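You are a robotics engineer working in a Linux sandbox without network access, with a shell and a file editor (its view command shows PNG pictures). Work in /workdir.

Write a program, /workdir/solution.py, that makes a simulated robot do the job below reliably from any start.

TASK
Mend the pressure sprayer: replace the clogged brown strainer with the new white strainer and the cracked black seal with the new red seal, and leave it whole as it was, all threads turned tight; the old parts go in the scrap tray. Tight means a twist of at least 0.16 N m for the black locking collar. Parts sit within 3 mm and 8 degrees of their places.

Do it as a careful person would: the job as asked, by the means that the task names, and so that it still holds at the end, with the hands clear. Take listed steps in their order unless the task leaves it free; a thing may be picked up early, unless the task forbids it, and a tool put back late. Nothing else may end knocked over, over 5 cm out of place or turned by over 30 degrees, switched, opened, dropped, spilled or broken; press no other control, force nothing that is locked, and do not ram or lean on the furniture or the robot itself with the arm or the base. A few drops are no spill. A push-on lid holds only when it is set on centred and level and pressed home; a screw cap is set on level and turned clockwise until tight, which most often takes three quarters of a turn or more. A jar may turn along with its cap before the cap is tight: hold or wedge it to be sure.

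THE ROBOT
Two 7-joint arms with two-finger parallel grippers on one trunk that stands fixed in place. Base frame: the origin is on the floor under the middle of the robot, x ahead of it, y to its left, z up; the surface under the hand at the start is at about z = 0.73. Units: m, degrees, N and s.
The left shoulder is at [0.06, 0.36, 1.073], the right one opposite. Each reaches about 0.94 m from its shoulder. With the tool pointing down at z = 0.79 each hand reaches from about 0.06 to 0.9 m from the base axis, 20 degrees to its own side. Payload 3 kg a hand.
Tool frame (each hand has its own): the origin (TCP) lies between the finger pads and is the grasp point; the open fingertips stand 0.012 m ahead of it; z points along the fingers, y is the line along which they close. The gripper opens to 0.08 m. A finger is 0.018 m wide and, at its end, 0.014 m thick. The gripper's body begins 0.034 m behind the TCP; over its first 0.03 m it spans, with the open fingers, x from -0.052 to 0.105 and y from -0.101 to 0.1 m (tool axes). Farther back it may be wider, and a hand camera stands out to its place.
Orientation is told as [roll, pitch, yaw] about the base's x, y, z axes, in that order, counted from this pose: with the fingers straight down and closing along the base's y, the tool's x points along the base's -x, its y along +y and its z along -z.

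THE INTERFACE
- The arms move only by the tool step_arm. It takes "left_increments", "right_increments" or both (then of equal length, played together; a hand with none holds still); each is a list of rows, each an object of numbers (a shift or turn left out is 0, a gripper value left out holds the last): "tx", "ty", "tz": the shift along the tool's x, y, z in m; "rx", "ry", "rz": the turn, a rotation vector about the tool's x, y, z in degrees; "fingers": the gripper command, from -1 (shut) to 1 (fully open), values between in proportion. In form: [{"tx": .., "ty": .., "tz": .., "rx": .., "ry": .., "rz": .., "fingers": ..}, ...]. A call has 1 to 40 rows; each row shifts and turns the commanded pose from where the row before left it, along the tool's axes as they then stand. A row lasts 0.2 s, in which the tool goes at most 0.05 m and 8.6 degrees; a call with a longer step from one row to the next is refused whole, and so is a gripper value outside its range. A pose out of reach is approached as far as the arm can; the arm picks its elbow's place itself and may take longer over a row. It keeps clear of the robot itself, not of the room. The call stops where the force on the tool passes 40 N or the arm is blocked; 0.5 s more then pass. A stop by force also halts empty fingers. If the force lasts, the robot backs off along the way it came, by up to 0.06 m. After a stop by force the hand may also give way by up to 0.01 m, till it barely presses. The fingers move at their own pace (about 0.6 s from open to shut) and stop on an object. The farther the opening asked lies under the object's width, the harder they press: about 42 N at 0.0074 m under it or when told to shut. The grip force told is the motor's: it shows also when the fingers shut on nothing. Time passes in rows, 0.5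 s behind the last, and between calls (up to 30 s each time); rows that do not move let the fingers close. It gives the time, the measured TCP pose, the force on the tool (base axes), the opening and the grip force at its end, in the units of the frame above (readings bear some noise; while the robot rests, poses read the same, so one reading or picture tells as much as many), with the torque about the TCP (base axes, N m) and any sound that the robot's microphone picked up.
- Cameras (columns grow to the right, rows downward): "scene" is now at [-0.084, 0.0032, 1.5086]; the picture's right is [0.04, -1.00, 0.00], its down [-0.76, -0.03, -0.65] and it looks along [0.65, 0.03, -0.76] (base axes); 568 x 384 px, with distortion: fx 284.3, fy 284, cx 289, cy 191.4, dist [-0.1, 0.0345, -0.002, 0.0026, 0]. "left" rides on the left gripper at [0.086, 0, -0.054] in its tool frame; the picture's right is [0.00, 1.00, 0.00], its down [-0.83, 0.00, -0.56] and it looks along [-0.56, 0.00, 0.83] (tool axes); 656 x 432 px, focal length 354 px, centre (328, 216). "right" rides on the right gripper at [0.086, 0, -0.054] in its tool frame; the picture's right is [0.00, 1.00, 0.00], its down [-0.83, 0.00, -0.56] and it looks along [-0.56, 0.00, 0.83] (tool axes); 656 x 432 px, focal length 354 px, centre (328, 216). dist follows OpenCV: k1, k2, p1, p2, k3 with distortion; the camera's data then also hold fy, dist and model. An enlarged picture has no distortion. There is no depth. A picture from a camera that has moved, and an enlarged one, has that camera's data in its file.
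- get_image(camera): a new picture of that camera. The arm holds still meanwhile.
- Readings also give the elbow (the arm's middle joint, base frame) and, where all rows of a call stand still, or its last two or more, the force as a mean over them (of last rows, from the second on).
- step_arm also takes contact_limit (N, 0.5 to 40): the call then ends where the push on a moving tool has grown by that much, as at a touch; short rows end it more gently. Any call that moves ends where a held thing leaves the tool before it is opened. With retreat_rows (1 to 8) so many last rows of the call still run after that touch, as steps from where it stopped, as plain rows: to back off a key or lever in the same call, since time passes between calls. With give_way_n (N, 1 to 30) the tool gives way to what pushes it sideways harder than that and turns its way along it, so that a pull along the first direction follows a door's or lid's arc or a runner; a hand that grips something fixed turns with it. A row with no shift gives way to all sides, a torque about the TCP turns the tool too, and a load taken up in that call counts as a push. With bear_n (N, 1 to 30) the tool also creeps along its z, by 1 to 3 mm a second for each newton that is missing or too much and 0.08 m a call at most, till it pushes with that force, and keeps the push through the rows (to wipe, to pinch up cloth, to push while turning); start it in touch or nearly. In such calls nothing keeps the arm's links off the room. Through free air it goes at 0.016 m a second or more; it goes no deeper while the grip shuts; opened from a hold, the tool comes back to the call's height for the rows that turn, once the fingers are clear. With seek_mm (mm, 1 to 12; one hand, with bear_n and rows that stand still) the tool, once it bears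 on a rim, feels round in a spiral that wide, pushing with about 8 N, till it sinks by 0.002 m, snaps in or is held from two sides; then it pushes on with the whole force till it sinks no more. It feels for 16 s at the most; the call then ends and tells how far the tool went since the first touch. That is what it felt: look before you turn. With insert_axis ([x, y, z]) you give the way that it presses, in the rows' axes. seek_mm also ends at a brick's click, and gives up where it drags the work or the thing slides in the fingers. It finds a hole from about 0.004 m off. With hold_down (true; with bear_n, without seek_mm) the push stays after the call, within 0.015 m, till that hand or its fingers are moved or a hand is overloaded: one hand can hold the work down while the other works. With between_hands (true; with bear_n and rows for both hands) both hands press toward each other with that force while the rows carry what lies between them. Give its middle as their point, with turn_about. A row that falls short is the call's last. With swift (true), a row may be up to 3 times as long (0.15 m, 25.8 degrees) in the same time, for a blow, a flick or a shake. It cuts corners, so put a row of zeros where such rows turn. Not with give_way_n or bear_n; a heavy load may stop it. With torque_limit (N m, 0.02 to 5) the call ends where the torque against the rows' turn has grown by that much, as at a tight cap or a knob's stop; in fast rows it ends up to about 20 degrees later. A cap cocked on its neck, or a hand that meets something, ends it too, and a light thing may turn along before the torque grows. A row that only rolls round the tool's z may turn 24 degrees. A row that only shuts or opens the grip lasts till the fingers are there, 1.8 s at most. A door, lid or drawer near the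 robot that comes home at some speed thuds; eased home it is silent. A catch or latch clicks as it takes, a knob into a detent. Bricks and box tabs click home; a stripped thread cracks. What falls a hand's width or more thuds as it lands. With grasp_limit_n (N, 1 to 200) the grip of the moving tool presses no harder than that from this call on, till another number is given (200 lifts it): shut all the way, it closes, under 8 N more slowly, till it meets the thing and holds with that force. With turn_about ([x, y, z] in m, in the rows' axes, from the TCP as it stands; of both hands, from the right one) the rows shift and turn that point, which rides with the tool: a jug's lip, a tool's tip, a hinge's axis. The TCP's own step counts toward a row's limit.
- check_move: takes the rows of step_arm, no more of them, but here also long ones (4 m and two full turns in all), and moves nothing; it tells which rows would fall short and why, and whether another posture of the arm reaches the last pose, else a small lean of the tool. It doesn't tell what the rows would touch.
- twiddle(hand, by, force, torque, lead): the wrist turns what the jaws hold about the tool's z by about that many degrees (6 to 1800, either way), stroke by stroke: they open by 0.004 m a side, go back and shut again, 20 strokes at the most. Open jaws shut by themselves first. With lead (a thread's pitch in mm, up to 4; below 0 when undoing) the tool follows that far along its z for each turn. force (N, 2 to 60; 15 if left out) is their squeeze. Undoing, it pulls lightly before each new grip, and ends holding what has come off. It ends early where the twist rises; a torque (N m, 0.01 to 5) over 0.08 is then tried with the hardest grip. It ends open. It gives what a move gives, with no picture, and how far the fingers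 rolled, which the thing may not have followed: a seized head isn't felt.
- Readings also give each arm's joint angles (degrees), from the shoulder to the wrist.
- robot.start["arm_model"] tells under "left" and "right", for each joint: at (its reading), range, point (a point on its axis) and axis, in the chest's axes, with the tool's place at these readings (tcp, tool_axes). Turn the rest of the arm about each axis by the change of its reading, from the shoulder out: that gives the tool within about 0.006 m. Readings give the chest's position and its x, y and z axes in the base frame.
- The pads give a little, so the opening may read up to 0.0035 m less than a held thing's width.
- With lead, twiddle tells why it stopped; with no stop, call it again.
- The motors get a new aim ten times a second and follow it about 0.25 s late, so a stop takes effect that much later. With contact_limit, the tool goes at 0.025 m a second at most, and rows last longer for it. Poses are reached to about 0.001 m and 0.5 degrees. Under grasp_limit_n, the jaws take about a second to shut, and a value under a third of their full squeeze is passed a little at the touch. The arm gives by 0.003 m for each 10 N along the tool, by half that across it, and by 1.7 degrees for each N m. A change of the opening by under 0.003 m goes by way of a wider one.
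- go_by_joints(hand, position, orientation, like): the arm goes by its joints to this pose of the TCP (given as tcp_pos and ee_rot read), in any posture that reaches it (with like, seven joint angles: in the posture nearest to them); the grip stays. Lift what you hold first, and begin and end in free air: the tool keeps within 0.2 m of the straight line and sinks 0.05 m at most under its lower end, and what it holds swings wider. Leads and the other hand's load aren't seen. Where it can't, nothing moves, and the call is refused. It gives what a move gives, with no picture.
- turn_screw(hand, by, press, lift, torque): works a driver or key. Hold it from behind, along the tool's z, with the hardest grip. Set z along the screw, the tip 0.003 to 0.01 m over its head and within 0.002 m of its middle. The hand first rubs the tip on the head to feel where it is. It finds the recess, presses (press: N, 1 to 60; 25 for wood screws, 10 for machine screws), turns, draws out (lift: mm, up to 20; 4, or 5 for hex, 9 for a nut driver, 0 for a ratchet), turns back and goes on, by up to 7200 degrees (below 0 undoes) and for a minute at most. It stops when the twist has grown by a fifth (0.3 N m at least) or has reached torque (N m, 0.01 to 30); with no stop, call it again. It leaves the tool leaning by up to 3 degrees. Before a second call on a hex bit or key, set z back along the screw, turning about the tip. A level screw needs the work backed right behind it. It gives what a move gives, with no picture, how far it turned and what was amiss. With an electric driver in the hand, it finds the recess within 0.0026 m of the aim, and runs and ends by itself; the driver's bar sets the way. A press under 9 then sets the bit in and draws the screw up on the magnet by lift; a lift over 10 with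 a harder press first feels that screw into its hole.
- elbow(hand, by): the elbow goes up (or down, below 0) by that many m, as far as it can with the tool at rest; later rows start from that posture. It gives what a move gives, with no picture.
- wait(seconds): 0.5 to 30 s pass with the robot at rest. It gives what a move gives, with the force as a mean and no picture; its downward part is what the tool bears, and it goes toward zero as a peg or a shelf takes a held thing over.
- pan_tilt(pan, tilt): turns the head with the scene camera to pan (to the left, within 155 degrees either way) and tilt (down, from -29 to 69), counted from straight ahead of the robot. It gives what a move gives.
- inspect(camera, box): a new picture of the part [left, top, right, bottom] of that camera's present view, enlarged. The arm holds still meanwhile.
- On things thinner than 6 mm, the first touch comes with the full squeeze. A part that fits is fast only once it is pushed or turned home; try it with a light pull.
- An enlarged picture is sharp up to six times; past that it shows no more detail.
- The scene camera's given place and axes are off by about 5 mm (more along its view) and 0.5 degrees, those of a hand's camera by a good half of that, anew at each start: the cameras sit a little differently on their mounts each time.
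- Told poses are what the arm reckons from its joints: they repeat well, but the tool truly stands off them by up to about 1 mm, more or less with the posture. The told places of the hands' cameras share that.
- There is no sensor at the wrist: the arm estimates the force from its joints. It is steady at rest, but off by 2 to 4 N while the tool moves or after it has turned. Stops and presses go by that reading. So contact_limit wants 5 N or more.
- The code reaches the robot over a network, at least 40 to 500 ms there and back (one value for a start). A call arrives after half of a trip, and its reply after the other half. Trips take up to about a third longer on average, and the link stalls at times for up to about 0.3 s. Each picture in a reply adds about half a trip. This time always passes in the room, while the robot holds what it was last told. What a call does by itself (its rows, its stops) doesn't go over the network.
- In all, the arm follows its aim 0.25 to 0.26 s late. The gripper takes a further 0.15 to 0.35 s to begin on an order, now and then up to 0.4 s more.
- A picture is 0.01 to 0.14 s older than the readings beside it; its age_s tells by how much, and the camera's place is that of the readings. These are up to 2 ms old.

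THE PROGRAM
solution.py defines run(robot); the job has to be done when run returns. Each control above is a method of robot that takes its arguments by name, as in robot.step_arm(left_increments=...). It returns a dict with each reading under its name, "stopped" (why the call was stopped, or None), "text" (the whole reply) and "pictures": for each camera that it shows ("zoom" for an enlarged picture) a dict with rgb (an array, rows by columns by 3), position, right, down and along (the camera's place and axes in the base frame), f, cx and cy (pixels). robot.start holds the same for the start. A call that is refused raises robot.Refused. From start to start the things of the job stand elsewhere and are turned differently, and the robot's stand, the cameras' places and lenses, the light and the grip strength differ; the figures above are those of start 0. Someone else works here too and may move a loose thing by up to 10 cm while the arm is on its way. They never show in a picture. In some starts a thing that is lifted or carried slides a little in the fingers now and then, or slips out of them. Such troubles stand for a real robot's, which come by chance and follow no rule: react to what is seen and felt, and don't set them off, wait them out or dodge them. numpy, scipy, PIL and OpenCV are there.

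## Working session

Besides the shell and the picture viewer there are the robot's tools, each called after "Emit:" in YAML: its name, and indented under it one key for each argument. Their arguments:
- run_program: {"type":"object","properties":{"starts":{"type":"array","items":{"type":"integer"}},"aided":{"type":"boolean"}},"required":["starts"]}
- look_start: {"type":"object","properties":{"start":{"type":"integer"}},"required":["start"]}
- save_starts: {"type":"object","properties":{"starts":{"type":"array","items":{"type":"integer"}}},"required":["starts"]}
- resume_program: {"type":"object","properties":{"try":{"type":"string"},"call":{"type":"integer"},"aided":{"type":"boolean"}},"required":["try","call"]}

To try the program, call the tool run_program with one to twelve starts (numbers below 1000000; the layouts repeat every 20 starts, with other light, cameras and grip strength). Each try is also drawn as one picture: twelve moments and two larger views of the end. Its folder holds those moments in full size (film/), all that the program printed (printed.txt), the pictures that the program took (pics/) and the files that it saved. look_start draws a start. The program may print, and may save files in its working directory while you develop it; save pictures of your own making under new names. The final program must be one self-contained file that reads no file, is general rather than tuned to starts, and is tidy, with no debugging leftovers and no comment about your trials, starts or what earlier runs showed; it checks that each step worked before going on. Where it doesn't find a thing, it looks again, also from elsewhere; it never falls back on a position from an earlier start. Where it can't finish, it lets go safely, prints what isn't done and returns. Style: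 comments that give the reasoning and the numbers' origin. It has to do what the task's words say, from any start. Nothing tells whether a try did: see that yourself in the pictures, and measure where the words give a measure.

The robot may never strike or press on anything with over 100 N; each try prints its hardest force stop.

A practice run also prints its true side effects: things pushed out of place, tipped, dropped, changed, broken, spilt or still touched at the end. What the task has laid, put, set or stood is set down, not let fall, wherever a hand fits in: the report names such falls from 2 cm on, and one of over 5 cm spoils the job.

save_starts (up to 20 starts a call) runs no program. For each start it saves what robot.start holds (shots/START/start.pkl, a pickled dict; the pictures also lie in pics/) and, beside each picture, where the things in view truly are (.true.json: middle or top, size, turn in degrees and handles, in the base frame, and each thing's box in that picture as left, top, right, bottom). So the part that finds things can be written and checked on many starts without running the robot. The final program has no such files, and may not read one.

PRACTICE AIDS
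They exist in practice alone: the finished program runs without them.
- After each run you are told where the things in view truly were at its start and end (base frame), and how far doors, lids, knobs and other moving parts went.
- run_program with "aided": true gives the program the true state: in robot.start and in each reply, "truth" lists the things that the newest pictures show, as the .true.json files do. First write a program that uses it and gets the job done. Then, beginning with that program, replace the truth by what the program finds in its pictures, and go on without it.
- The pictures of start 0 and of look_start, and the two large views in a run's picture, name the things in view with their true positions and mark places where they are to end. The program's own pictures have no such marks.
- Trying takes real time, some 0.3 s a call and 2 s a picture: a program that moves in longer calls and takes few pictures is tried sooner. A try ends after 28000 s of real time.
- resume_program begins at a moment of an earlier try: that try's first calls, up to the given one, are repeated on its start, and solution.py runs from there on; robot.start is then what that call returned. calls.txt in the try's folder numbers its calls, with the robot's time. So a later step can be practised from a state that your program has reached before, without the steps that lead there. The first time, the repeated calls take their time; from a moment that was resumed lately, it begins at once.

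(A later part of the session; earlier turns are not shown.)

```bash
                             + [(None, x, y) for x in (0.13, -0.1) for y in (-0.05, -0.35, 0.25)]):
            place = bench.board.to_world(np.array([x, y, 0]))
            if camera:
                self.park(self.left)
                self.park(self.right)
                view = camera.look(place, 0.46)
            else:
                hand = self.nearer_hand(place)
                self.look_down(hand, place)
                view = hand.look(place, WHOLE)
            view.green = bench.green_in(view)
            for attitudes in (part.attitudes[:1], part.attitudes[1:]):
                found = bench.spot(view, part, attitudes)
                yield from [pose for score, pose in found[:3] if score > 0.5]
                doubtful += found
        yield from [pose for score, pose in sorted(doubtful, key=lambda item: -item[0])[:25] if score > 0.25]

    def find(self, part):
        """Find a loose part and make sure of it from above; gives the hand that saw it and its view."""
        tried = []
        for guess in self.guesses(part):
            middle = guess.to_world(part.shape.middle)
            if any(apart(middle, place) < 0.03 for place in tried):
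                continue
            tried.append(middle)
            hand = self.nearer_hand(middle)
            self.look_down(hand, middle - 0.09 * X * (middle[0] < self.bench.neck.foot[0] or apart(middle, self.bench.neck.foot) > 0.2))
            view, others = hand.look(middle, 0.2), self.bench.solids()
            part.pose = recognise([view], part, guess, (0.02, 0.02, 0), (10, 20), others)
            if not part.pose:
                for _, guess in self.bench.spot(view, part, part.attitudes)[:3]:
                    part.pose = part.pose or recognise([view], part, guess, (4 * MM, 4 * MM, 0), (10, 20), others)
            if part.pose:
                return hand, view
        raise Trouble(f"the {part.name} was not found")


# ---------------------------------------------------------------------------- handling parts

class Handler(Scout):
    """Picks parts up, passes them from hand to hand and puts them down."""

    def choose(self, hand, room, options, suits=lambda option: True):
        """The best of options (cost, tool pose, points in the tool's axes, ...) that the arm reaches.

        Clearance counts up to 15 mm, less the cost; 3 mm is the least that the survey can vouch for.
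        """
        ranked = []
        for option in options:
            cost, pose, points = option[:3]
            clearance = min(room.clearance(pose.to_world(points)), room.clearance(hand.wrist(pose)[None]) - 0.06)
            if clearance > 3 * MM and hand.may_reach(pose):
                ranked.append((cost - min(clearance, 15 * MM) + 0.01 * MM * hand.twist(pose), option))
        ranked = (option for _, option in sorted(ranked, key=lambda item: item[0]) if suits(option))
        return next((o for o in itertools.islice(ranked, 12) if hand.reaches(*self.way_to(hand, o[1]))), None)

    def grasps(self, part):
        """The ways to take a loose part, as (cost, tool pose, the hand's points, radius held)."""
        up = part.pose.up
        frame = Pose(part.pose.foot, swing(UP, up) @ spin(UP, np.degrees(np.arctan2(up[1], up[0]))))     # y is level
        for turn in range(0, 360, 15):
            grips = [(0.25 * MM * abs(lean), top_grip(part.deep, lean, turn), part.rim) for lean in range(-20, 21, 10)]
            grips += [(10 * MM, grip_at(height, lean, turn), radius)
                      for height, radius in part.holds for lean in range(30, 331, 15)]
            for cost, grip, radius in grips:
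                pose, width = frame @ grip, opening(radius)
                tilt = angle(pose.up, -UP)
                if tilt < 52:
                    points = pose.to_world(np.vstack([hand_points(width), hand_points(2 * radius)]))
                    rise = max(0.0, (self.bench.floor(points) - points[:, 2]).max() + 2 * MM)
                    pose = pose.shifted(UP * rise)
                    if rise < 8.5 * MM and box_distance(hand_boxes(width), pose.to_local(frame.to_world(part.skin))) > 3 * MM:
                        yield cost + rise + 0.1 * MM * tilt, pose, hand_points(width), radius

    def meetings(self, giver, part, grip, radius):
        """Poses (giver's, taker's) in which the other hand can take a part by its top, the easiest first."""
        taker, giving = self.other(giver), grip.inverse()
        points = giving.to_world(np.vstack([hand_points(2 * radius), hand_points(opening(radius))]))
        boxes = np.vstack([hand_boxes(2 * part.rim)[:4], hand_boxes(opening(part.rim))])
        takes = [top_grip(part.deep, 0, turn) for turn in range(0, 360, 15)]
        takes = [(min(box_distance(boxes, take.to_local(points)), 0.01), take) for take in takes]

        def strain(hand, pose):         # 1 is about the limit; easiest is to point half down, half at the other hand
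            return max(angle(pose.up, [0.2, -hand.side, -1]) / 55, hand.twist(pose) / 140)

        # Between the shoulders and over the board, high enough for a hand on its side to clear all things.
        place = np.array([max(self.bench.neck.foot[0] - 0.08, 0.45), 0, self.bench.board.foot[2] + TALLEST + 0.1])
        found = []
        for tilt, aside, roll in itertools.product(range(0, 91, 15), (-25, 0, 25), range(0, 360, 15)):
            axes = spin(UP, aside) @ spin(X, -taker.side * tilt) @ spin(UP, roll)
            pose = Pose(place - axes @ part.shape.middle, axes)
            effort = strain(giver, pose @ giving)
            for gap, take in takes if effort < 1 else ():
                if gap > 3 * MM and strain(taker, pose @ take) < 1:
                    found.append((effort ** 2 + strain(taker, pose @ take) ** 2 - 50 * gap, pose @ giving, pose @ take))
        return [pair for _, *pair in sorted(found, key=lambda item: item[0])]

    def pick_up(self, part, to_fit):
        """Take a loose part. If it is to be fitted and cannot be taken by its top, it has to suit a handover."""
        hand, above = self.find(part)
        middle = part.pose.to_world(part.shape.middle)
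        room, grasps = self.survey(hand, middle, part), list(self.grasps(part))
        for choosy, hand in itertools.product((to_fit, False), (hand, self.other(hand))):
            def suits(option):
                grip = option[1].inverse() @ part.pose
                return not choosy or from_top(grip) or self.meetings(hand, part, grip, option[3])
            choice = self.choose(hand, room, grasps, suits)
            if choice:
                break
        else:
            raise Mishap(f"no hand can get at the {part.name}")
        _, pose, _, radius = choice
        hand.open(opening(radius))
        self.travel(hand, pose.shifted(UP * 0.045))

        # A last look from close by; the part may have been moved meanwhile.
        close, others = hand.look(middle, part.shape.height + 0.07), self.bench.solids(part)
        seen = recognise([close], part, part.pose, [6 * MM] * 3, (8,), others)
        if not seen:
            raise Mishap(f"the {part.name} is no longer where it was")
        seen = Fit([above, close], part.shape, seen, 2 * MM, 3, others, MM).pose
        held_at = UP * part.pose.to_local(pose.foot)[2]
        correction = seen.to_world(held_at) - part.pose.to_world(held_at)
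        part.pose = seen
        hand.go(hand.aim.shifted(at_height(correction, 0)))
        if hand.feel(-UP * (0.045 - np.clip(correction[2], -MM, 5 * MM)), slow=0) > 4 * MM or not hand.shut(radius):
            hand.open(opening(radius))
            raise Mishap(f"the fingers did not close on the {part.name}")
        hand.hold(part, seen)
        return hand

    def hand_over(self, giver):
        """Let the other hand take the held part by its top; gives that hand, or None if they cannot meet."""
        taker, part = self.other(giver), giver.part
        for give, take in self.meetings(giver, part, giver.grip, giver.held_width / 2)[:60:3]:
            ready = take.shifted(-take.up * 0.1)
            if giver.reaches(*self.way_to(giver, give)) and taker.reaches(ready, take):
                break
        else:
            return None
        self.travel(giver, give)
        taker.open(opening(part.rim))
        taker.go(ready, take.shifted(-take.up * 0.04))
        planned = give @ giver.grip
        view = taker.look(planned.to_world(part.shape.middle), part.shape.height + 0.06)
        giver.rest()
        view.blinds += [(giver.pose, low, high) for low, high in hand_boxes(giver.width)]
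        seen = recognise([view], part, planned, [0.01] * 3, (8, 16)) or planned
        take = Pose(seen.foot, swing(planned.up, seen.up) @ planned.axes) @ planned.inverse() @ take
        taker.go(take.shifted(-take.up * 0.03))
        taken = taker.feel(take.up * 0.03, slow=0) < 4 * MM and taker.shut(part.rim)
        if taken:
            giver.release()
            taker.hold(part, seen)
        else:
            taker.open(opening(part.rim))
        free = giver if taken else taker
        free.go(free.aim.shifted(-free.aim.up * 0.09), free.home)
        return taker if taken else None

    def look_at_grip(self, hand):
        """A view of the held part and of what is just under it."""
        shape, held = hand.part.shape, hand.aim @ hand.grip
        view = hand.look(held.at(0.6 * shape.height - 0.015), 0.095 + 0.3 * shape.height)
        hand.check_grip(view)
        return view

    def put_down(self, hand, room, spots):
        """Set the held part down on the freest of the spots, as it lay or stood."""
        part = hand.part
        points = np.vstack([hand_points(round(hand.width + 14 * MM, 3)), hand.grip.to_world(part.skin)])
        poses = [hand.resting(spin(UP, turn) @ hand.aim.axes, np.zeros(3)) for turn in range(0, 360, 15)]
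        choice = self.choose(hand, room, [(cost, pose.shifted(spot), points, spot) for cost, spot in spots for pose in poses])
        if not choice:
            raise Trouble(f"there is no room to put the {part.name} down")
        _, pose, _, spot = choice
        self.travel(hand, pose.shifted(UP * 0.035))         # over the tray's rim, should that have been moved
        self.look_at_grip(hand)
        hand.go(hand.resting(hand.aim.axes, spot + UP * 0.03))
        if hand.feel(-UP * 0.032, limit=7) > 8 * MM:
            hand.go(hand.aim.shifted(UP * 0.02))
            raise Mishap(f"something is in the way of the {part.name}")
        hand.release()
        hand.go(hand.aim.shifted(UP * 0.04), pace=0.015)

    def set_aside(self, hand, room=None):
        """Put the held part on a free place on the hand's own side of the board."""
        middle = self.side_of_board(hand)
        spots = middle + lattice((0.09, 0.07, 0), 0.02)
        spots = spots[self.bench.on_board(spots, 0.045) & ~self.bench.in_tray(spots)]
        self.put_down(hand, room or self.survey(hand, middle), [(0.02 * apart(s, middle), s) for s in spots])

    def side_of_board(self, hand):
        return self.bench.board.to_world(np.array([-0.03, 0.2 * hand.side, 0]))

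    def lower_into(self, hand, mouth, pose, others, seat, hover):
        """Lower the held part along the axis of a thing (shape `mouth` at `pose`) until its foot is at height `seat`.

        Both are measured in one picture, so what error the camera still has drops out.
        """
        part, axes = hand.part, tool_axes(hand.bearing(pose.foot))
        self.travel(hand, hand.resting(axes, pose.at(mouth.height + hover)))
        for gap in (hover, 6 * MM):
            hand.go(hand.resting(axes, pose.at(mouth.height + gap)))
            view = self.look_at_grip(hand)
            hiding = others + [(part.shape, hand.pose @ hand.grip)]
            reach = 6 * MM if gap == hover else 0
            _, guess = best_match([view], mouth, [pose], lattice((reach, reach, 0), MM), 0.7 * MM, hiding)
            fit = Fit([view], mouth, guess, (MM, MM, 0.3 * MM), 0, hiding)
            if fit.share > 0.35:
                pose = fit.pose
            elif gap == hover:
                raise Mishap(f"the place for the {part.name} is not in sight")
        hand.go(hand.resting(axes, pose.at(mouth.height + 3 * MM)))
        depth = pose.foot[2] + mouth.height + 3 * MM - seat
        # Fingertips that reach under the part's rim land first, up to 3 mm early; it then sinks home by itself.
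        if hand.feel(-UP * (depth + MM)) > 6 * MM:
            hand.go(hand.resting(axes, pose.at(mouth.height + hover)), pace=0.015)
            raise Mishap(f"the {part.name} did not go in")
        hand.release()


def from_top(grip):
    """Whether a part is held so nearly along its axis that the hand can fit it."""
    return angle(grip.up, -UP) < 26


# ---------------------------------------------------------------------------- the job

class Job(Handler):
    """The repair, step by step. Each step looks at how things stand first, so it can be tried again."""

    STROKE = 270                # degrees: what the last joint gives with a margin
    TIGHT = 0.45                # N m: the 0.16 asked for, and twice the reading's noise of 0.15

    def __init__(self, robot):
        self.old_strainer, self.new_strainer = strainer("old strainer", "brown"), strainer("new strainer", "white")
        self.old_seal, self.new_seal = seal("old seal", "black"), seal("new seal", "red")
        self.pump, self.collar = pump(), collar()
        super().__init__(robot, [self.old_strainer, self.new_strainer, self.old_seal, self.new_seal, self.pump, self.collar])

    def steps(self):
        return [("find the sprayer", self.find_whole_sprayer),
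                ("take off the collar", self.take_off_collar),
                ("take out the pump", self.take_out_pump),
                ("scrap the old seal", lambda: self.scrap(self.old_seal)),
                ("scrap the old strainer", lambda: self.scrap(self.old_strainer)),
                ("fit the new strainer", lambda: self.install(self.new_strainer)),
                ("fit the new seal", lambda: self.install(self.new_seal)),
                ("put back the pump", lambda: self.install(self.pump)),
                ("put back the collar", lambda: self.install(self.collar, THREAD)),
                ("tighten the collar", self.tighten)]

    @property
    def main(self):
        """The hand that works at the sprayer."""
        return self.nearer_hand(self.bench.neck.foot)

    def holder(self, part):
        return next((hand for hand in (self.left, self.right) if hand.part is part), None)

    def find_whole_sprayer(self):
        self.get_bearings()
        for part in (self.old_strainer, self.old_seal, self.pump, self.collar):
            part.pose = self.bench.seat(part)

    def see_on_tank(self, hand, part, rise=0.0):
        """Look whether a part sits on the tank, well or badly; the hand stays over it."""
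        bench = self.bench
        guess = bench.seat(part).shifted(UP * rise)
        top = guess.at(part.shape.height)
        pose = Pose(top + UP * 0.045, tool_axes(hand.bearing(top)))
        if apart(hand.aim.foot, top) < 0.01:
            hand.go(pose, pace=0.02)
        else:
            self.travel(hand, pose)
        view = hand.look(top - UP * 0.015, 0.11)
        seen = recognise([view], part, guess.shifted(UP * 2 * MM), (4 * MM, 4 * MM, 8 * MM), (8,), bench.solids(part))
        if seen or part in bench.stack():
            part.pose = seen
        return seen is not None

    def top_of_tank(self):
        """The uppermost thing on the tank, as (shape, upright pose, what may hide it)."""
        bench, stack = self.bench, self.bench.stack()
        if not stack:
            return NECK, bench.neck, []
        shape = stack[-1].shape
        return shape, Pose(stack[-1].pose.at(shape.height) - UP * shape.height), bench.solids(stack[-1])

    def lift_off(self, hand, part):
        """Take the part that the hand has just seen on the tank straight up and off it."""
        top = part.pose.at(part.shape.height)
        pose = Pose(top - UP * (part.shape.height - part.shallow - FINGERTIP), hand.aim.axes)
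        hand.open(opening(part.rim))
        hand.go(pose.shifted(UP * 0.03))
        if hand.feel(-UP * 0.03, slow=0) > 3 * MM or not hand.shut(part.rim):
            hand.open(opening(part.rim))
            raise Mishap(f"the fingers did not close on the {part.name}")
        hand.hold(part, part.pose)
        shape, under, others = self.top_of_tank()
        hand.go(pose.shifted(UP * (under.foot[2] + shape.height + 0.025 - (pose @ hand.grip).foot[2])), pace=0.012)
        view = self.look_at_grip(hand)
        if Fit([view], shape, under, MM, 1, others + [(part.shape, hand.pose @ hand.grip)]).share < 0.25:
            hand.feel(pose.foot - hand.aim.foot)
            hand.release()
            raise Mishap(f"what was under the {part.name} came along with it")

    def collar_rise(self, hand):
        """How far the collar stands over its tight place, seen from between the open fingers."""
        part = self.collar
        view = hand.look(part.pose.at(0.025), 0.11)
        guess, others = Pose(part.pose.foot), self.bench.solids(part)
        _, guess = best_match([view], COLLAR, [guess], lattice((2 * MM, 2 * MM, 5 * MM), MM), 0.7 * MM, others)
        fit = Fit([view], COLLAR, guess, (MM, MM, 2 * MM), 1, others)
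        if fit.share < 0.4:
            raise Mishap("the collar is not in sight")
        part.pose = fit.pose
        return part.pose.foot[2] - self.bench.seat(part).foot[2]

    def wind_back(self, hand, way):
        """Open the fingers around the collar and roll back for a stroke; `way` is 1 to undo, -1 to tighten.

        The pump's knob is under the palm, so the hand stays 2 mm higher than where they would touch.
        """
        lowest = at_height(self.collar.pose.at(COLLAR.height), self.bench.seat(self.pump).foot[2] + PUMP.height - PALM + 2 * MM)
        hand.open(opening(self.collar.rim))
        above = lowest + UP * 4 * MM
        hand.go(Pose(at_height(above, hand.aim.foot[2]), tool_axes(hand.angles(hand.aim)[2])))
        hand.go(Pose(above, tool_axes(hand.easy_yaw(above) - way * self.STROKE / 2)), roll=23)
        return Pose(lowest, hand.aim.axes)

    def turn_collar(self, hand, start, degrees, travel, **options):
        """Grip the collar and turn it, following the thread by `travel`; False if the turn was stopped."""
        hand.go(start, pace=2 * MM)
        if not hand.shut(self.collar.rim, squeeze=35):
            raise Mishap("the fingers did not close on the collar")
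        return hand.move(start.turned(spin(UP, degrees), start.foot).shifted(UP * travel), **options)

    def unscrew(self, hand):
        """Undo the collar; ends holding it, lifted clear of its thread."""
        for _ in range(8):
            start = self.wind_back(hand, 1)
            needed = (THREAD - self.collar_rise(hand)) / PITCH * 360
            degrees = np.clip(needed + 130, 60, self.STROKE)        # 130 to spare: the height is good to a third of a turn
            self.turn_collar(hand, start, degrees, PITCH * degrees / 360, roll=14)
            risen = self.collar.pose.shifted(hand.aim.foot - start.foot)
            self.collar.pose = risen
            if degrees > needed + 60:
                # The tank is so light that it would come along unfelt, so watch the pump during a short lift.
                hand.go(hand.aim.shifted(UP * 7 * MM), pace=3 * MM)
                view = hand.look(self.pump.pose.at(0.1), 0.09)
                rises = np.arange(-1, 9)[:, None] * UP * MM
                scores = match([view], PUMP, self.pump.pose, rises, 0.7 * MM, [(COLLAR, risen.shifted(UP * 7 * MM))])
                if rises[scores.argmax(), 2] < 3.5 * MM:
                    hand.hold(self.collar, risen.shifted(UP * 7 * MM))
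                    return
                hand.feel(-UP * 7 * MM)
        raise Trouble("the collar does not come off")

    def take_off_collar(self):
        hand, room = self.main, None
        if not hand.part:
            if not self.see_on_tank(hand, self.collar, THREAD / 2):
                return          # it has slipped and lies somewhere; it is looked for when it is needed
            room = self.survey(hand, self.side_of_board(hand))
            self.travel(hand, Pose(self.collar.pose.at(0.09), tool_axes(hand.bearing(self.collar.pose.foot))))
            self.unscrew(hand)
            hand.go(hand.aim.shifted(UP * 0.07), pace=0.012)        # straight up off the pump
        self.set_aside(hand, room)

    def take_out_pump(self):
        hand = self.main
        if not hand.part:
            if not self.see_on_tank(hand, self.pump):
                return
            self.lift_off(hand, self.pump)
        self.lower_into(hand, STAND, self.bench.stand, [], self.bench.stand.foot[2], 0.025)

    def scrap(self, part):
        """Set an old part down in the tray, and see that it lies there."""
        bench, hand = self.bench, self.holder(part)
        self.find_tray()
        room = self.survey(hand or self.main, bench.tray.foot)
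        if not hand and self.see_on_tank(self.main, part):
            hand = self.main
            self.lift_off(hand, part)
        hand = hand or self.pick_up(part, to_fit=False)
        # The seal goes a little toward one end, which leaves the other to the strainer.
        places = lattice((0.051, 0.021, 0), 0.01) + UP * TRAY_BOXES[0, 1, 2]
        wanted = X * (-0.02 if part is self.old_seal else 0.04)
        self.put_down(hand, room, [(0.05 * apart(place, wanted), bench.tray.to_world(place)) for place in places])
        self.find_tray()
        middle = part.pose.to_world(part.shape.middle)
        seen = recognise([self.main.look(middle, 0.16)], part, part.pose, (6 * MM, 6 * MM, 0), (8,), bench.solids(part))
        if not seen:
            self.find(part)
        if not bench.in_tray(part.pose.to_world(part.skin)).all():
            raise Mishap(f"the {part.name} is not in the tray")

    def install(self, part, rise=0.0):
        """Put a part on the tank, `rise` over its final place, and see that it sits right."""
        hand = self.holder(part)
        if not hand and (part.pose is None and part.handled or part in self.bench.stack()):
            if self.see_on_tank(self.main, part, rise):
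                if self.sits(part, rise):
                    return
                hand = self.main
                self.lift_off(hand, part)
        part.handled = True
        hand = hand or self.pick_up(part, to_fit=True)
        if not from_top(hand.grip):
            taker = self.hand_over(hand)
            if not taker:
                self.set_aside(hand)
                raise Mishap(f"the {part.name} could not be taken by its top")
            hand = taker
        # The collar hides more of what is under it, so it is measured from higher up.
        hover = 0.045 if part is self.collar else 0.025
        self.lower_into(hand, *self.top_of_tank(), self.bench.seat(part).foot[2] + rise, hover)
        if not (self.see_on_tank(hand, part, rise) and self.sits(part, rise)):
            raise Mishap(f"the {part.name} does not sit right")

    def sits(self, part, rise):
        """Whether a part was seen within about half of the 3 mm and 8 degrees allowed."""
        miss = part.pose.at(part.shape.height) - self.bench.seat(part).at(part.shape.height + rise)
        return np.hypot(*miss[:2]) < 3 * MM and miss[2] < 1.8 * MM and angle(part.pose.up, UP) < 4

    def tighten(self):
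        """Screw the collar down until it stops the turn at its tight height twice running."""
        hand, stops = self.main, 0
        self.see_on_tank(hand, self.collar, THREAD / 2)
        for _ in range(10):
            lowest = self.wind_back(hand, -1)
            rise = self.collar_rise(hand)
            if stops >= 2 and rise < 1.2 * MM:
                return
            travel = np.clip(rise, 0, PITCH * self.STROKE / 360)
            self.turn_collar(hand, lowest.shifted(UP * travel), -self.STROKE, -travel,
                             roll=12 if rise > 4 * MM else 5, torque_limit=self.TIGHT)
            stops = stops + 1 if "torque" in hand.stopped else 0
            self.collar.pose = self.collar.pose.shifted(-UP * travel)
        raise Trouble("the collar does not get tight")

    def attempt(self, step):
        """Do a step, again after each mishap."""
        for tries_left in reversed(range(TRIES)):
            try:
                return step()
            except Mishap as mishap:
                print(f"{mishap}; " + ("trying again" if tries_left else "giving up"))
                if not tries_left:
                    raise Trouble(mishap) from mishap

    def clear_hands(self):
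        """Put down what is still held, and take both hands away from the work."""
        for hand in (self.left, self.right):
            with contextlib.suppress(Mishap, Trouble):
                if hand.part:
                    self.set_aside(hand)
            with contextlib.suppress(Mishap):
                if hand.part:
                    hand.feel(UP * (self.bench.board.foot[2] - hand.aim.foot[2]))
                    hand.release()
            if hand.width < WIDE_OPEN - 0.01:
                hand.open(hand.width + 14 * MM)
            self.park(hand)


def run(robot):
    job = Job(robot)
    steps = job.steps()
    try:
        while steps:
            job.attempt(steps[0][1])
            steps.pop(0)
        print("The sprayer is mended and the old parts are in the scrap tray.")
    except (Trouble, robot.Refused) as trouble:
        print(f"Stopped: {trouble}. Not done: {', '.join(name for name, _ in steps)}.")
    job.clear_hands()
E
sed -i 's/^import itertools/import contextlib\nimport functools\nimport itertools/' src/a_head.py
sed -i 's/^PITCH = 4 \* MM /HEAD_SEAT = -10.9 * MM          # its foot against the neck'"'"'s rim\nPITCH = 4 * MM /; s/^        self.pose = None  .*/&\n        self.handled = False/' src/b_shapes.py
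cat > dev/aid.py <<'E'


# ---- dev helpers
import pickle, time as _time, sys as _sys
LOG=open('log.txt','w')
def fmt(x):
    if isinstance(x,np.ndarray): return '['+' '.join('%.1f'%v for v in x)+']'
    return '%.2f'%x if isinstance(x,(float,np.floating)) else str(x)
def log(*a):
    print('#%d %.0fs'%(SPY.n,SPY.t),*map(fmt,a),file=LOG,flush=True)
class Spy:
    def __init__(s,r):
        global SPY; SPY=s
        s.r=r; s.start=r.start; s.Refused=r.Refused; s.T={}; s.t=0; s.n=0; s.pic=0; s.fresh=set(); s.note(r.start); s.hook=None
    def note(s,x):
        s.fresh={t['name'] for t in x.get('truth') or []}
        for t in x.get('truth') or []:
            if 'centre' in t: s.T[t['name']]=t
        s.t=x.get('time_s',s.t); s.last=x
    def __getattr__(s,k):
        def f(**kw):
            s.n+=1
            if s.hook: kw=s.hook(k,kw) or kw
            x=getattr(s.r,k)(**kw); s.note(x)
            for p in (x.get('pictures') or {}).values(): p['seq']=s.pic; s.pic+=1
            L=[l[:130] for l in x['text'].split('\n') if l and not l.startswith(('left_','right_','time_s','chest','head pan','left joints allow','right joints allow','stops so far','every row'))]
            if L and k not in ('inspect','get_image','wait'): log('     >',k,' | '.join(L).replace('the force on the tool changed by as much as was asked','TOUCH').split('; the commanded')[0])
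            return x
        return f
NAMES={'old strainer':'brown strainer','new strainer':'white strainer','old seal':'black seal','new seal':'red seal','pump':'air pump','collar':'collar'}
def terr(part,pose):
    for n in SPY.fresh:
        if NAMES[part.name] in n and n in SPY.T: return 'err '+fmt((pose.to_world(part.shape.middle)-SPY.T[n]['centre'])/MM)+' ttilt %s'%SPY.T[n].get('tilt')
    return ''
REC=[]
def _p(p): return None if p is None else (p.foot.copy(),p.axes.copy())
def _v(v): return dict(seq=v.seq,cam=_p(v.camera),blinds=[(_p(a),b,c) for a,b,c in v.blinds],green=v.green)
def _s(s): return next(k for k,v in globals().items() if v is s)
_vi=View.__init__
def vi(self,picture,*a,**k): _vi(self,picture,*a,**k); self.seq=picture.get('seq')
View.__init__=vi
_fi=Fit.__init__; LAST=[None]
def fi(self,views,shape,pose,shift,turn,others=(),*a,**k):
    _fi(self,views,shape,pose,shift,turn,others,*a,**k); f=_sys._getframe(1); who=f.f_code.co_name; LAST[0]=self
    if who=='spot': return
    REC.append(dict(who=who,n=SPY.n,views=[_v(v) for v in views],shape=_s(shape),guess=_p(pose),pose=_p(self.pose),share=self.share,others=[(_s(s),_p(p)) for s,p in others],
                    part=getattr(f.f_locals.get('part'),'name',None),first=_p(f.f_locals.get('guess')),truth={n:SPY.T[n] for n in SPY.fresh if n in SPY.T}))
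    if who not in ('recognise','check_grip'): log('   fit r%d'%(len(REC)-1),who,_s(shape),self.share,(self.pose.foot-JOB.bench.neck.foot)/MM,'tilt',angle(self.pose.up,UP))
Fit.__init__=fi
_rec=recognise
def recognise(views,part,guess,reach,leans=(),others=(),**k):
    r=_rec(views,part,guess,reach,leans,others,**k); F=LAST[0]; p=r or F.pose
    log('   rec r%d'%(len(REC)-1),_sys._getframe(1).f_code.co_name,part.name,'OK' if r else 'NO',F.share,'tint',float(tint_share(views,part,p,others)),(p.foot-JOB.bench.neck.foot)/MM,'tilt',angle(p.up,UP),terr(part,p)); return r
_cg=Hand.check_grip
def cg(self,*a,**k):
    g=self.grip; r=_cg(self,*a,**k); log('   grip r%d'%(len(REC)-1),self.part.name,LAST[0].share,self.grip.foot/MM,'was',g.foot/MM,'lean',np.degrees(self.grip.up[:2]),terr(self.part,self.pose@self.grip)); return r
Hand.check_grip=cg
def trace(cls,name,after=None):
    f=getattr(cls,name)
    def g(self,*a,**k):
        if not after: log(name,*[x.name for x in a if hasattr(x,'name')])
        try: r=f(self,*a,**k)
        except (Mishap,Trouble) as e:
            if not getattr(e,'seen',0): e.seen=1; log('!!!',type(e).__name__,e)
            raise
        if after: log('  ',name,*after(self,r,*a))
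        return r
    setattr(cls,name,g)
for n in ('find','find_tray','pick_up','hand_over','put_down','lower_into','lift_off','unscrew','tighten','scrap','install','take_off_collar','take_out_pump','clear_hands'): trace(Job,n)
trace(Hand,'feel',lambda h,r,*a:(np.linalg.norm(a[0])/MM,'left',r/MM,'off',(h.pose.foot-h.aim.foot)/MM,'F',np.array(SPY.last[h.name+'_ft_force'])))
trace(Hand,'shut',lambda h,r,*a:(h.name,r,h.width/MM))
trace(Job,'calibrate',lambda j,r,h:(h.name,r/MM,h.mount.foot/MM))
trace(Job,'turn_collar',lambda j,r,h,s,d,t:(d,'turned',h.angles(h.pose)[2]-h.angles(s)[2],'M',SPY.last[h.name+'_wrist_torque'][2],'F',np.array(SPY.last[h.name+'_ft_force'])))
def _ch(j,r,h,room,*a):
    REC.append(dict(who='room',tops=np.float16(room.tops),corner=room.corner,pts=r[1].to_world(r[2]).astype('float32') if r else None))
    return ('r%d'%(len(REC)-1),h.name)+(('cost',r[0]/MM,'clear',room.clearance(r[1].to_world(r[2]))/MM,h.angles(r[1]),(r[1].foot-j.bench.board.foot)/MM) if r else ('NONE',))
trace(Job,'choose',_ch)
_ji=Job.__init__
def ji(self,robot):
    global JOB; JOB=self; _ji(self,robot)
Job.__init__=ji
_run=run
def run(robot):
    spy=Spy(robot)
    if 'INJECT' in globals(): INJECT(spy)
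    try: _run(spy)
    finally: log('end cpu',_time.process_time()); pickle.dump(REC,open('rec.pkl','wb'))
E
cat > mk <<'E'
#!/bin/bash
# ./mk [extra dev files]: dev build with logging;  ./mk final: clean build
cd /workdir; ./build.sh
if [ "$1" = final ]; then cp dev/core.py solution.py; else cat dev/core.py dev/aid.py "$@" > solution.py; fi
cd /tmp && python3 -c "import solution" && wc -l /workdir/solution.py
E
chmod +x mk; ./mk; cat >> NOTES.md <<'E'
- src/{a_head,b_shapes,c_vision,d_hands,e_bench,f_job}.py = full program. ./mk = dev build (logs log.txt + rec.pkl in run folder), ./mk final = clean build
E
cat > /tmp/t8.py <<'E'
import sys; sys.path.insert(0,'/tmp')
from t6 import *
class FR:
    Refused=Exception
    def __init__(s,n): s.start=pickle.load(open(f'shots/{n}/start.pkl','rb'))
    def check_move(s,**k): return {'text':''}
for s in (7,11,15,18):
    T,V=views(s); N=np.r_[T['black locking collar']['centre'][:2],.738]
    J=Job(FR(s)); B=J.bench; J.head.look=lambda p,size:V['swide'] if size>.5 else V['stop']
    t0=time.time(); J.find_sprayer(); print(s,(B.board.foot-N)/MM,rotvec(B.board.axes),J.head.green,'%.1f'%(time.time()-t0))
    B.board=Pose(N)
    for p in (J.pump,): p.pose=B.seat(p)
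    t0=time.time(); print(' tray',J.see_tray(V['srightside'],.05),B.tray and (B.tray.foot-N)/MM,J.see_tray(V['rsD'],.05),B.tray and ((B.tray.foot-N)/MM,rotvec(B.tray.axes)),'%.1f'%(time.time()-t0))
    for k in ('rsD','rsB','srightside'):
        F=Fit([V[k]],TRAY,Pose(N+[-.072,-.205,0],spin(UP,90)),.005,(0,0,5),reach=.004,grade=.0006); print('  ',k,F.share,(F.pose.foot-N)/MM,end='')
    print()
    W=[V[k] for k in ('rsA','rsB','rsC','rsD')]
    for v in W: v.green=B.green_in(v)
    for p,n in ((J.new_strainer,'new white strainer'),(J.new_seal,'new red seal')):
        c=np.array(T[n]['centre']); F=[f for f in B.spot(V['rsC'],p,p.attitudes) if np.linalg.norm(f[1].to_world(p.shape.middle)-c)<.02]
        p.pose=Fit(W,p.shape,F[0][1],.005,5,B.solids()).pose
    for p in (J.new_strainer,J.new_seal):
        t0=time.time(); m=p.pose.to_world(p.shape.middle); R=Room(B,W,m,p); G=list(J.grasps(p)); h=J.nearer_hand(m)
        o=J.choose(h,R,G,lambda o:from_top(o[1].inverse()@p.pose) or J.meetings(h,p,o[1].inverse()@p.pose,o[3]))
        print(' ',p.name,h.name,len(G),'tilt %.0f'%angle(p.pose.up,UP),o and (round(o[0]/MM,1),round(R.clearance(o[1].to_world(o[2]))/MM,1),h.angles(o[1]),round(angle(o[1].up,-p.pose.up))),'%.1f'%(time.time()-t0))
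E
./py /tmp/t8.py
```

```text
1646 /workdir/solution.py
7 [-8.56  4.37  0.  ] [-0.    0.    0.41] [101.32 108.62  83.22] 0.4
 tray False None True (array([ -72.83, -206.63,    0.45]), array([ 0.  , -0.  , 90.24])) 1.3
   rsD 1.0 [ -72.99 -203.93    1.47]   rsB 0.5573770491803278 [ -70.34 -206.22    1.34]   srightside 0.7005988023952096 [ -73.89 -203.31   -2.71]
  new strainer right 66 tilt 95 None 0.5
  new seal right 181 tilt 2 (np.float64(0.2), np.float64(15.9), array([ -0.65,  -1.7 , -21.05]), 0) 0.4
11 [8.81 1.37 0.  ] [ 0.   -0.   -0.08] [95.44 99.18 76.73] 0.4
 tray True [-2.92 38.46  0.02] False None 0.4
   rsD 1.0 [ -73.19 -205.09    0.55]   rsB 0.8360655737704918 [ -72.09 -206.72    0.66]   srightside 0.6794871794871795 [ -71.04 -204.91   -4.09]
  new strainer left 120 tilt 0 (0.0, np.float64(15.6), array([ -0.24,   0.13, -12.7 ]), 0) 0.6
  new seal left 158 tilt 2 None 0.3
15 [-8.7   0.33  0.  ] [ 0.    0.   -0.01] [115.23 117.36  90.86] 0.5
 tray True [-103.57 -210.75   -0.1 ] True (array([ -74.28, -207.32,   -0.08]), array([ 0.  , -0.  , 89.85])) 0.6
   rsD 1.0 [ -71.59 -204.59    0.54]   rsB 0.8073770491803278 [ -72.36 -204.64    0.66]   srightside 0.4819277108433735 [ -77.02 -204.53    0.67]
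  new strainer right 72 tilt 88 (10.2, np.float64(15.5), array([-2.29,  0.01, 89.74]), 90) 0.7
  new seal left 187 tilt 2 None 0.3
18 [-0.05 -1.61  0.  ] [ 0.   -0.   -0.58] [ 93.39 100.89  79.63] 0.3
 tray False None True (array([ -73.23, -207.65,   -0.03]), array([ 0.  , -0.  , 89.56])) 1.4
   rsD 0.5983606557377049 [ -73.2  -204.37   -0.02]   rsB 0.6844262295081968 [ -71.14 -204.31    0.32]   srightside 1.0 [ -72.75 -205.     -2.  ]
  new strainer left 120 tilt 3 (0.3, np.float64(17.5), array([-2.56,  1.46,  0.32]), 0) 0.7
  new seal right 134 tilt 6 (np.float64(7.4), np.float64(14.0), array([-14.02,   7.03,  68.92]), 10) 0.4
```

```bash
cd /workdir && ls -la . src dev tools && wc -l src/* && cat mk py
```

```text
.:
total 136
drwxr-xr-x  9 agent agent  4096 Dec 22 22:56 .
drwxr-xr-x 22 root  root   4096 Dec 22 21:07 ..
-rwxr-xr-x  1 agent agent    58 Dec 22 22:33 build.sh
drwxr-xr-x  2 agent agent  4096 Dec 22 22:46 dev
-rwxr-xr-x  1 agent agent   290 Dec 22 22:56 mk
drwxr-xr-x  2 agent agent  4096 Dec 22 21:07 pics
-rwxr-xr-x  1 agent agent    93 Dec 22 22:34 py
drwxr-xr-x 26 agent agent  4096 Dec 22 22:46 runs
drwxr-xr-x 22 agent agent  4096 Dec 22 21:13 shots
-rw-r--r--  1 agent agent 84290 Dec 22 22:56 solution.py
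drwxr-xr-x  2 agent agent  4096 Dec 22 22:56 src
drwxr-xr-x  3 agent agent  4096 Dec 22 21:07 start0
drwxr-xr-x  2 agent agent  4096 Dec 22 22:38 tools

dev:
total 108
drwxr-xr-x 2 agent agent  4096 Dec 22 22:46 .
drwxr-xr-x 9 agent agent  4096 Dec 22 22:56 ..
-rw-r--r-- 1 agent agent  5223 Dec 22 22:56 aid.py
-rw-r--r-- 1 agent agent 79067 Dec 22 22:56 core.py
-rw-r--r-- 1 agent agent  1730 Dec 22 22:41 exp1.py
-rw-r--r-- 1 agent agent  1087 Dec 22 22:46 exp2.py
-rw-r--r-- 1 agent agent  3457 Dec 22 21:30 lib0.py

src:
total 92
drwxr-xr-x 2 agent agent  4096 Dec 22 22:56 .
drwxr-xr-x 9 agent agent  4096 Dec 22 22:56 ..
-rw-r--r-- 1 agent agent  7358 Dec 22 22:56 a_head.py
-rw-r--r-- 1 agent agent  5593 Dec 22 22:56 b_shapes.py
-rw-r--r-- 1 agent agent 12218 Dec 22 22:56 c_vision.py
-rw-r--r-- 1 agent agent 11736 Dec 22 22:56 d_hands.py
-rw-r--r-- 1 agent agent  6916 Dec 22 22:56 e_bench.py
-rw-r--r-- 1 agent agent 35246 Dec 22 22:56 f_job.py

tools:
total 20
drwxr-xr-x 2 agent agent 4096 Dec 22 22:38 .
drwxr-xr-x 9 agent agent 4096 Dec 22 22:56 ..
-rw-r--r-- 1 agent agent  441 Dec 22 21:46 cam.py
-rw-r--r-- 1 agent agent 2469 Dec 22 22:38 dbg.py
-rw-r--r-- 1 agent agent  659 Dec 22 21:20 mont.py
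  189 src/a_head.py
  101 src/b_shapes.py
  227 src/c_vision.py
  249 src/d_hands.py
  133 src/e_bench.py
  660 src/f_job.py
 1559 total
#!/bin/bash
# ./mk [extra dev files]: dev build with logging;  ./mk final: clean build
cd /workdir; ./build.sh
if [ "$1" = final ]; then cp dev/core.py solution.py; else cat dev/core.py dev/aid.py "$@" > solution.py; fi
cd /tmp && python3 -c "import solution" && wc -l /workdir/solution.py
#!/bin/bash
cd /workdir; ./build.sh; PYTHONPATH=$PYTHONPATH:/workdir/tools exec python3 "$@"
```

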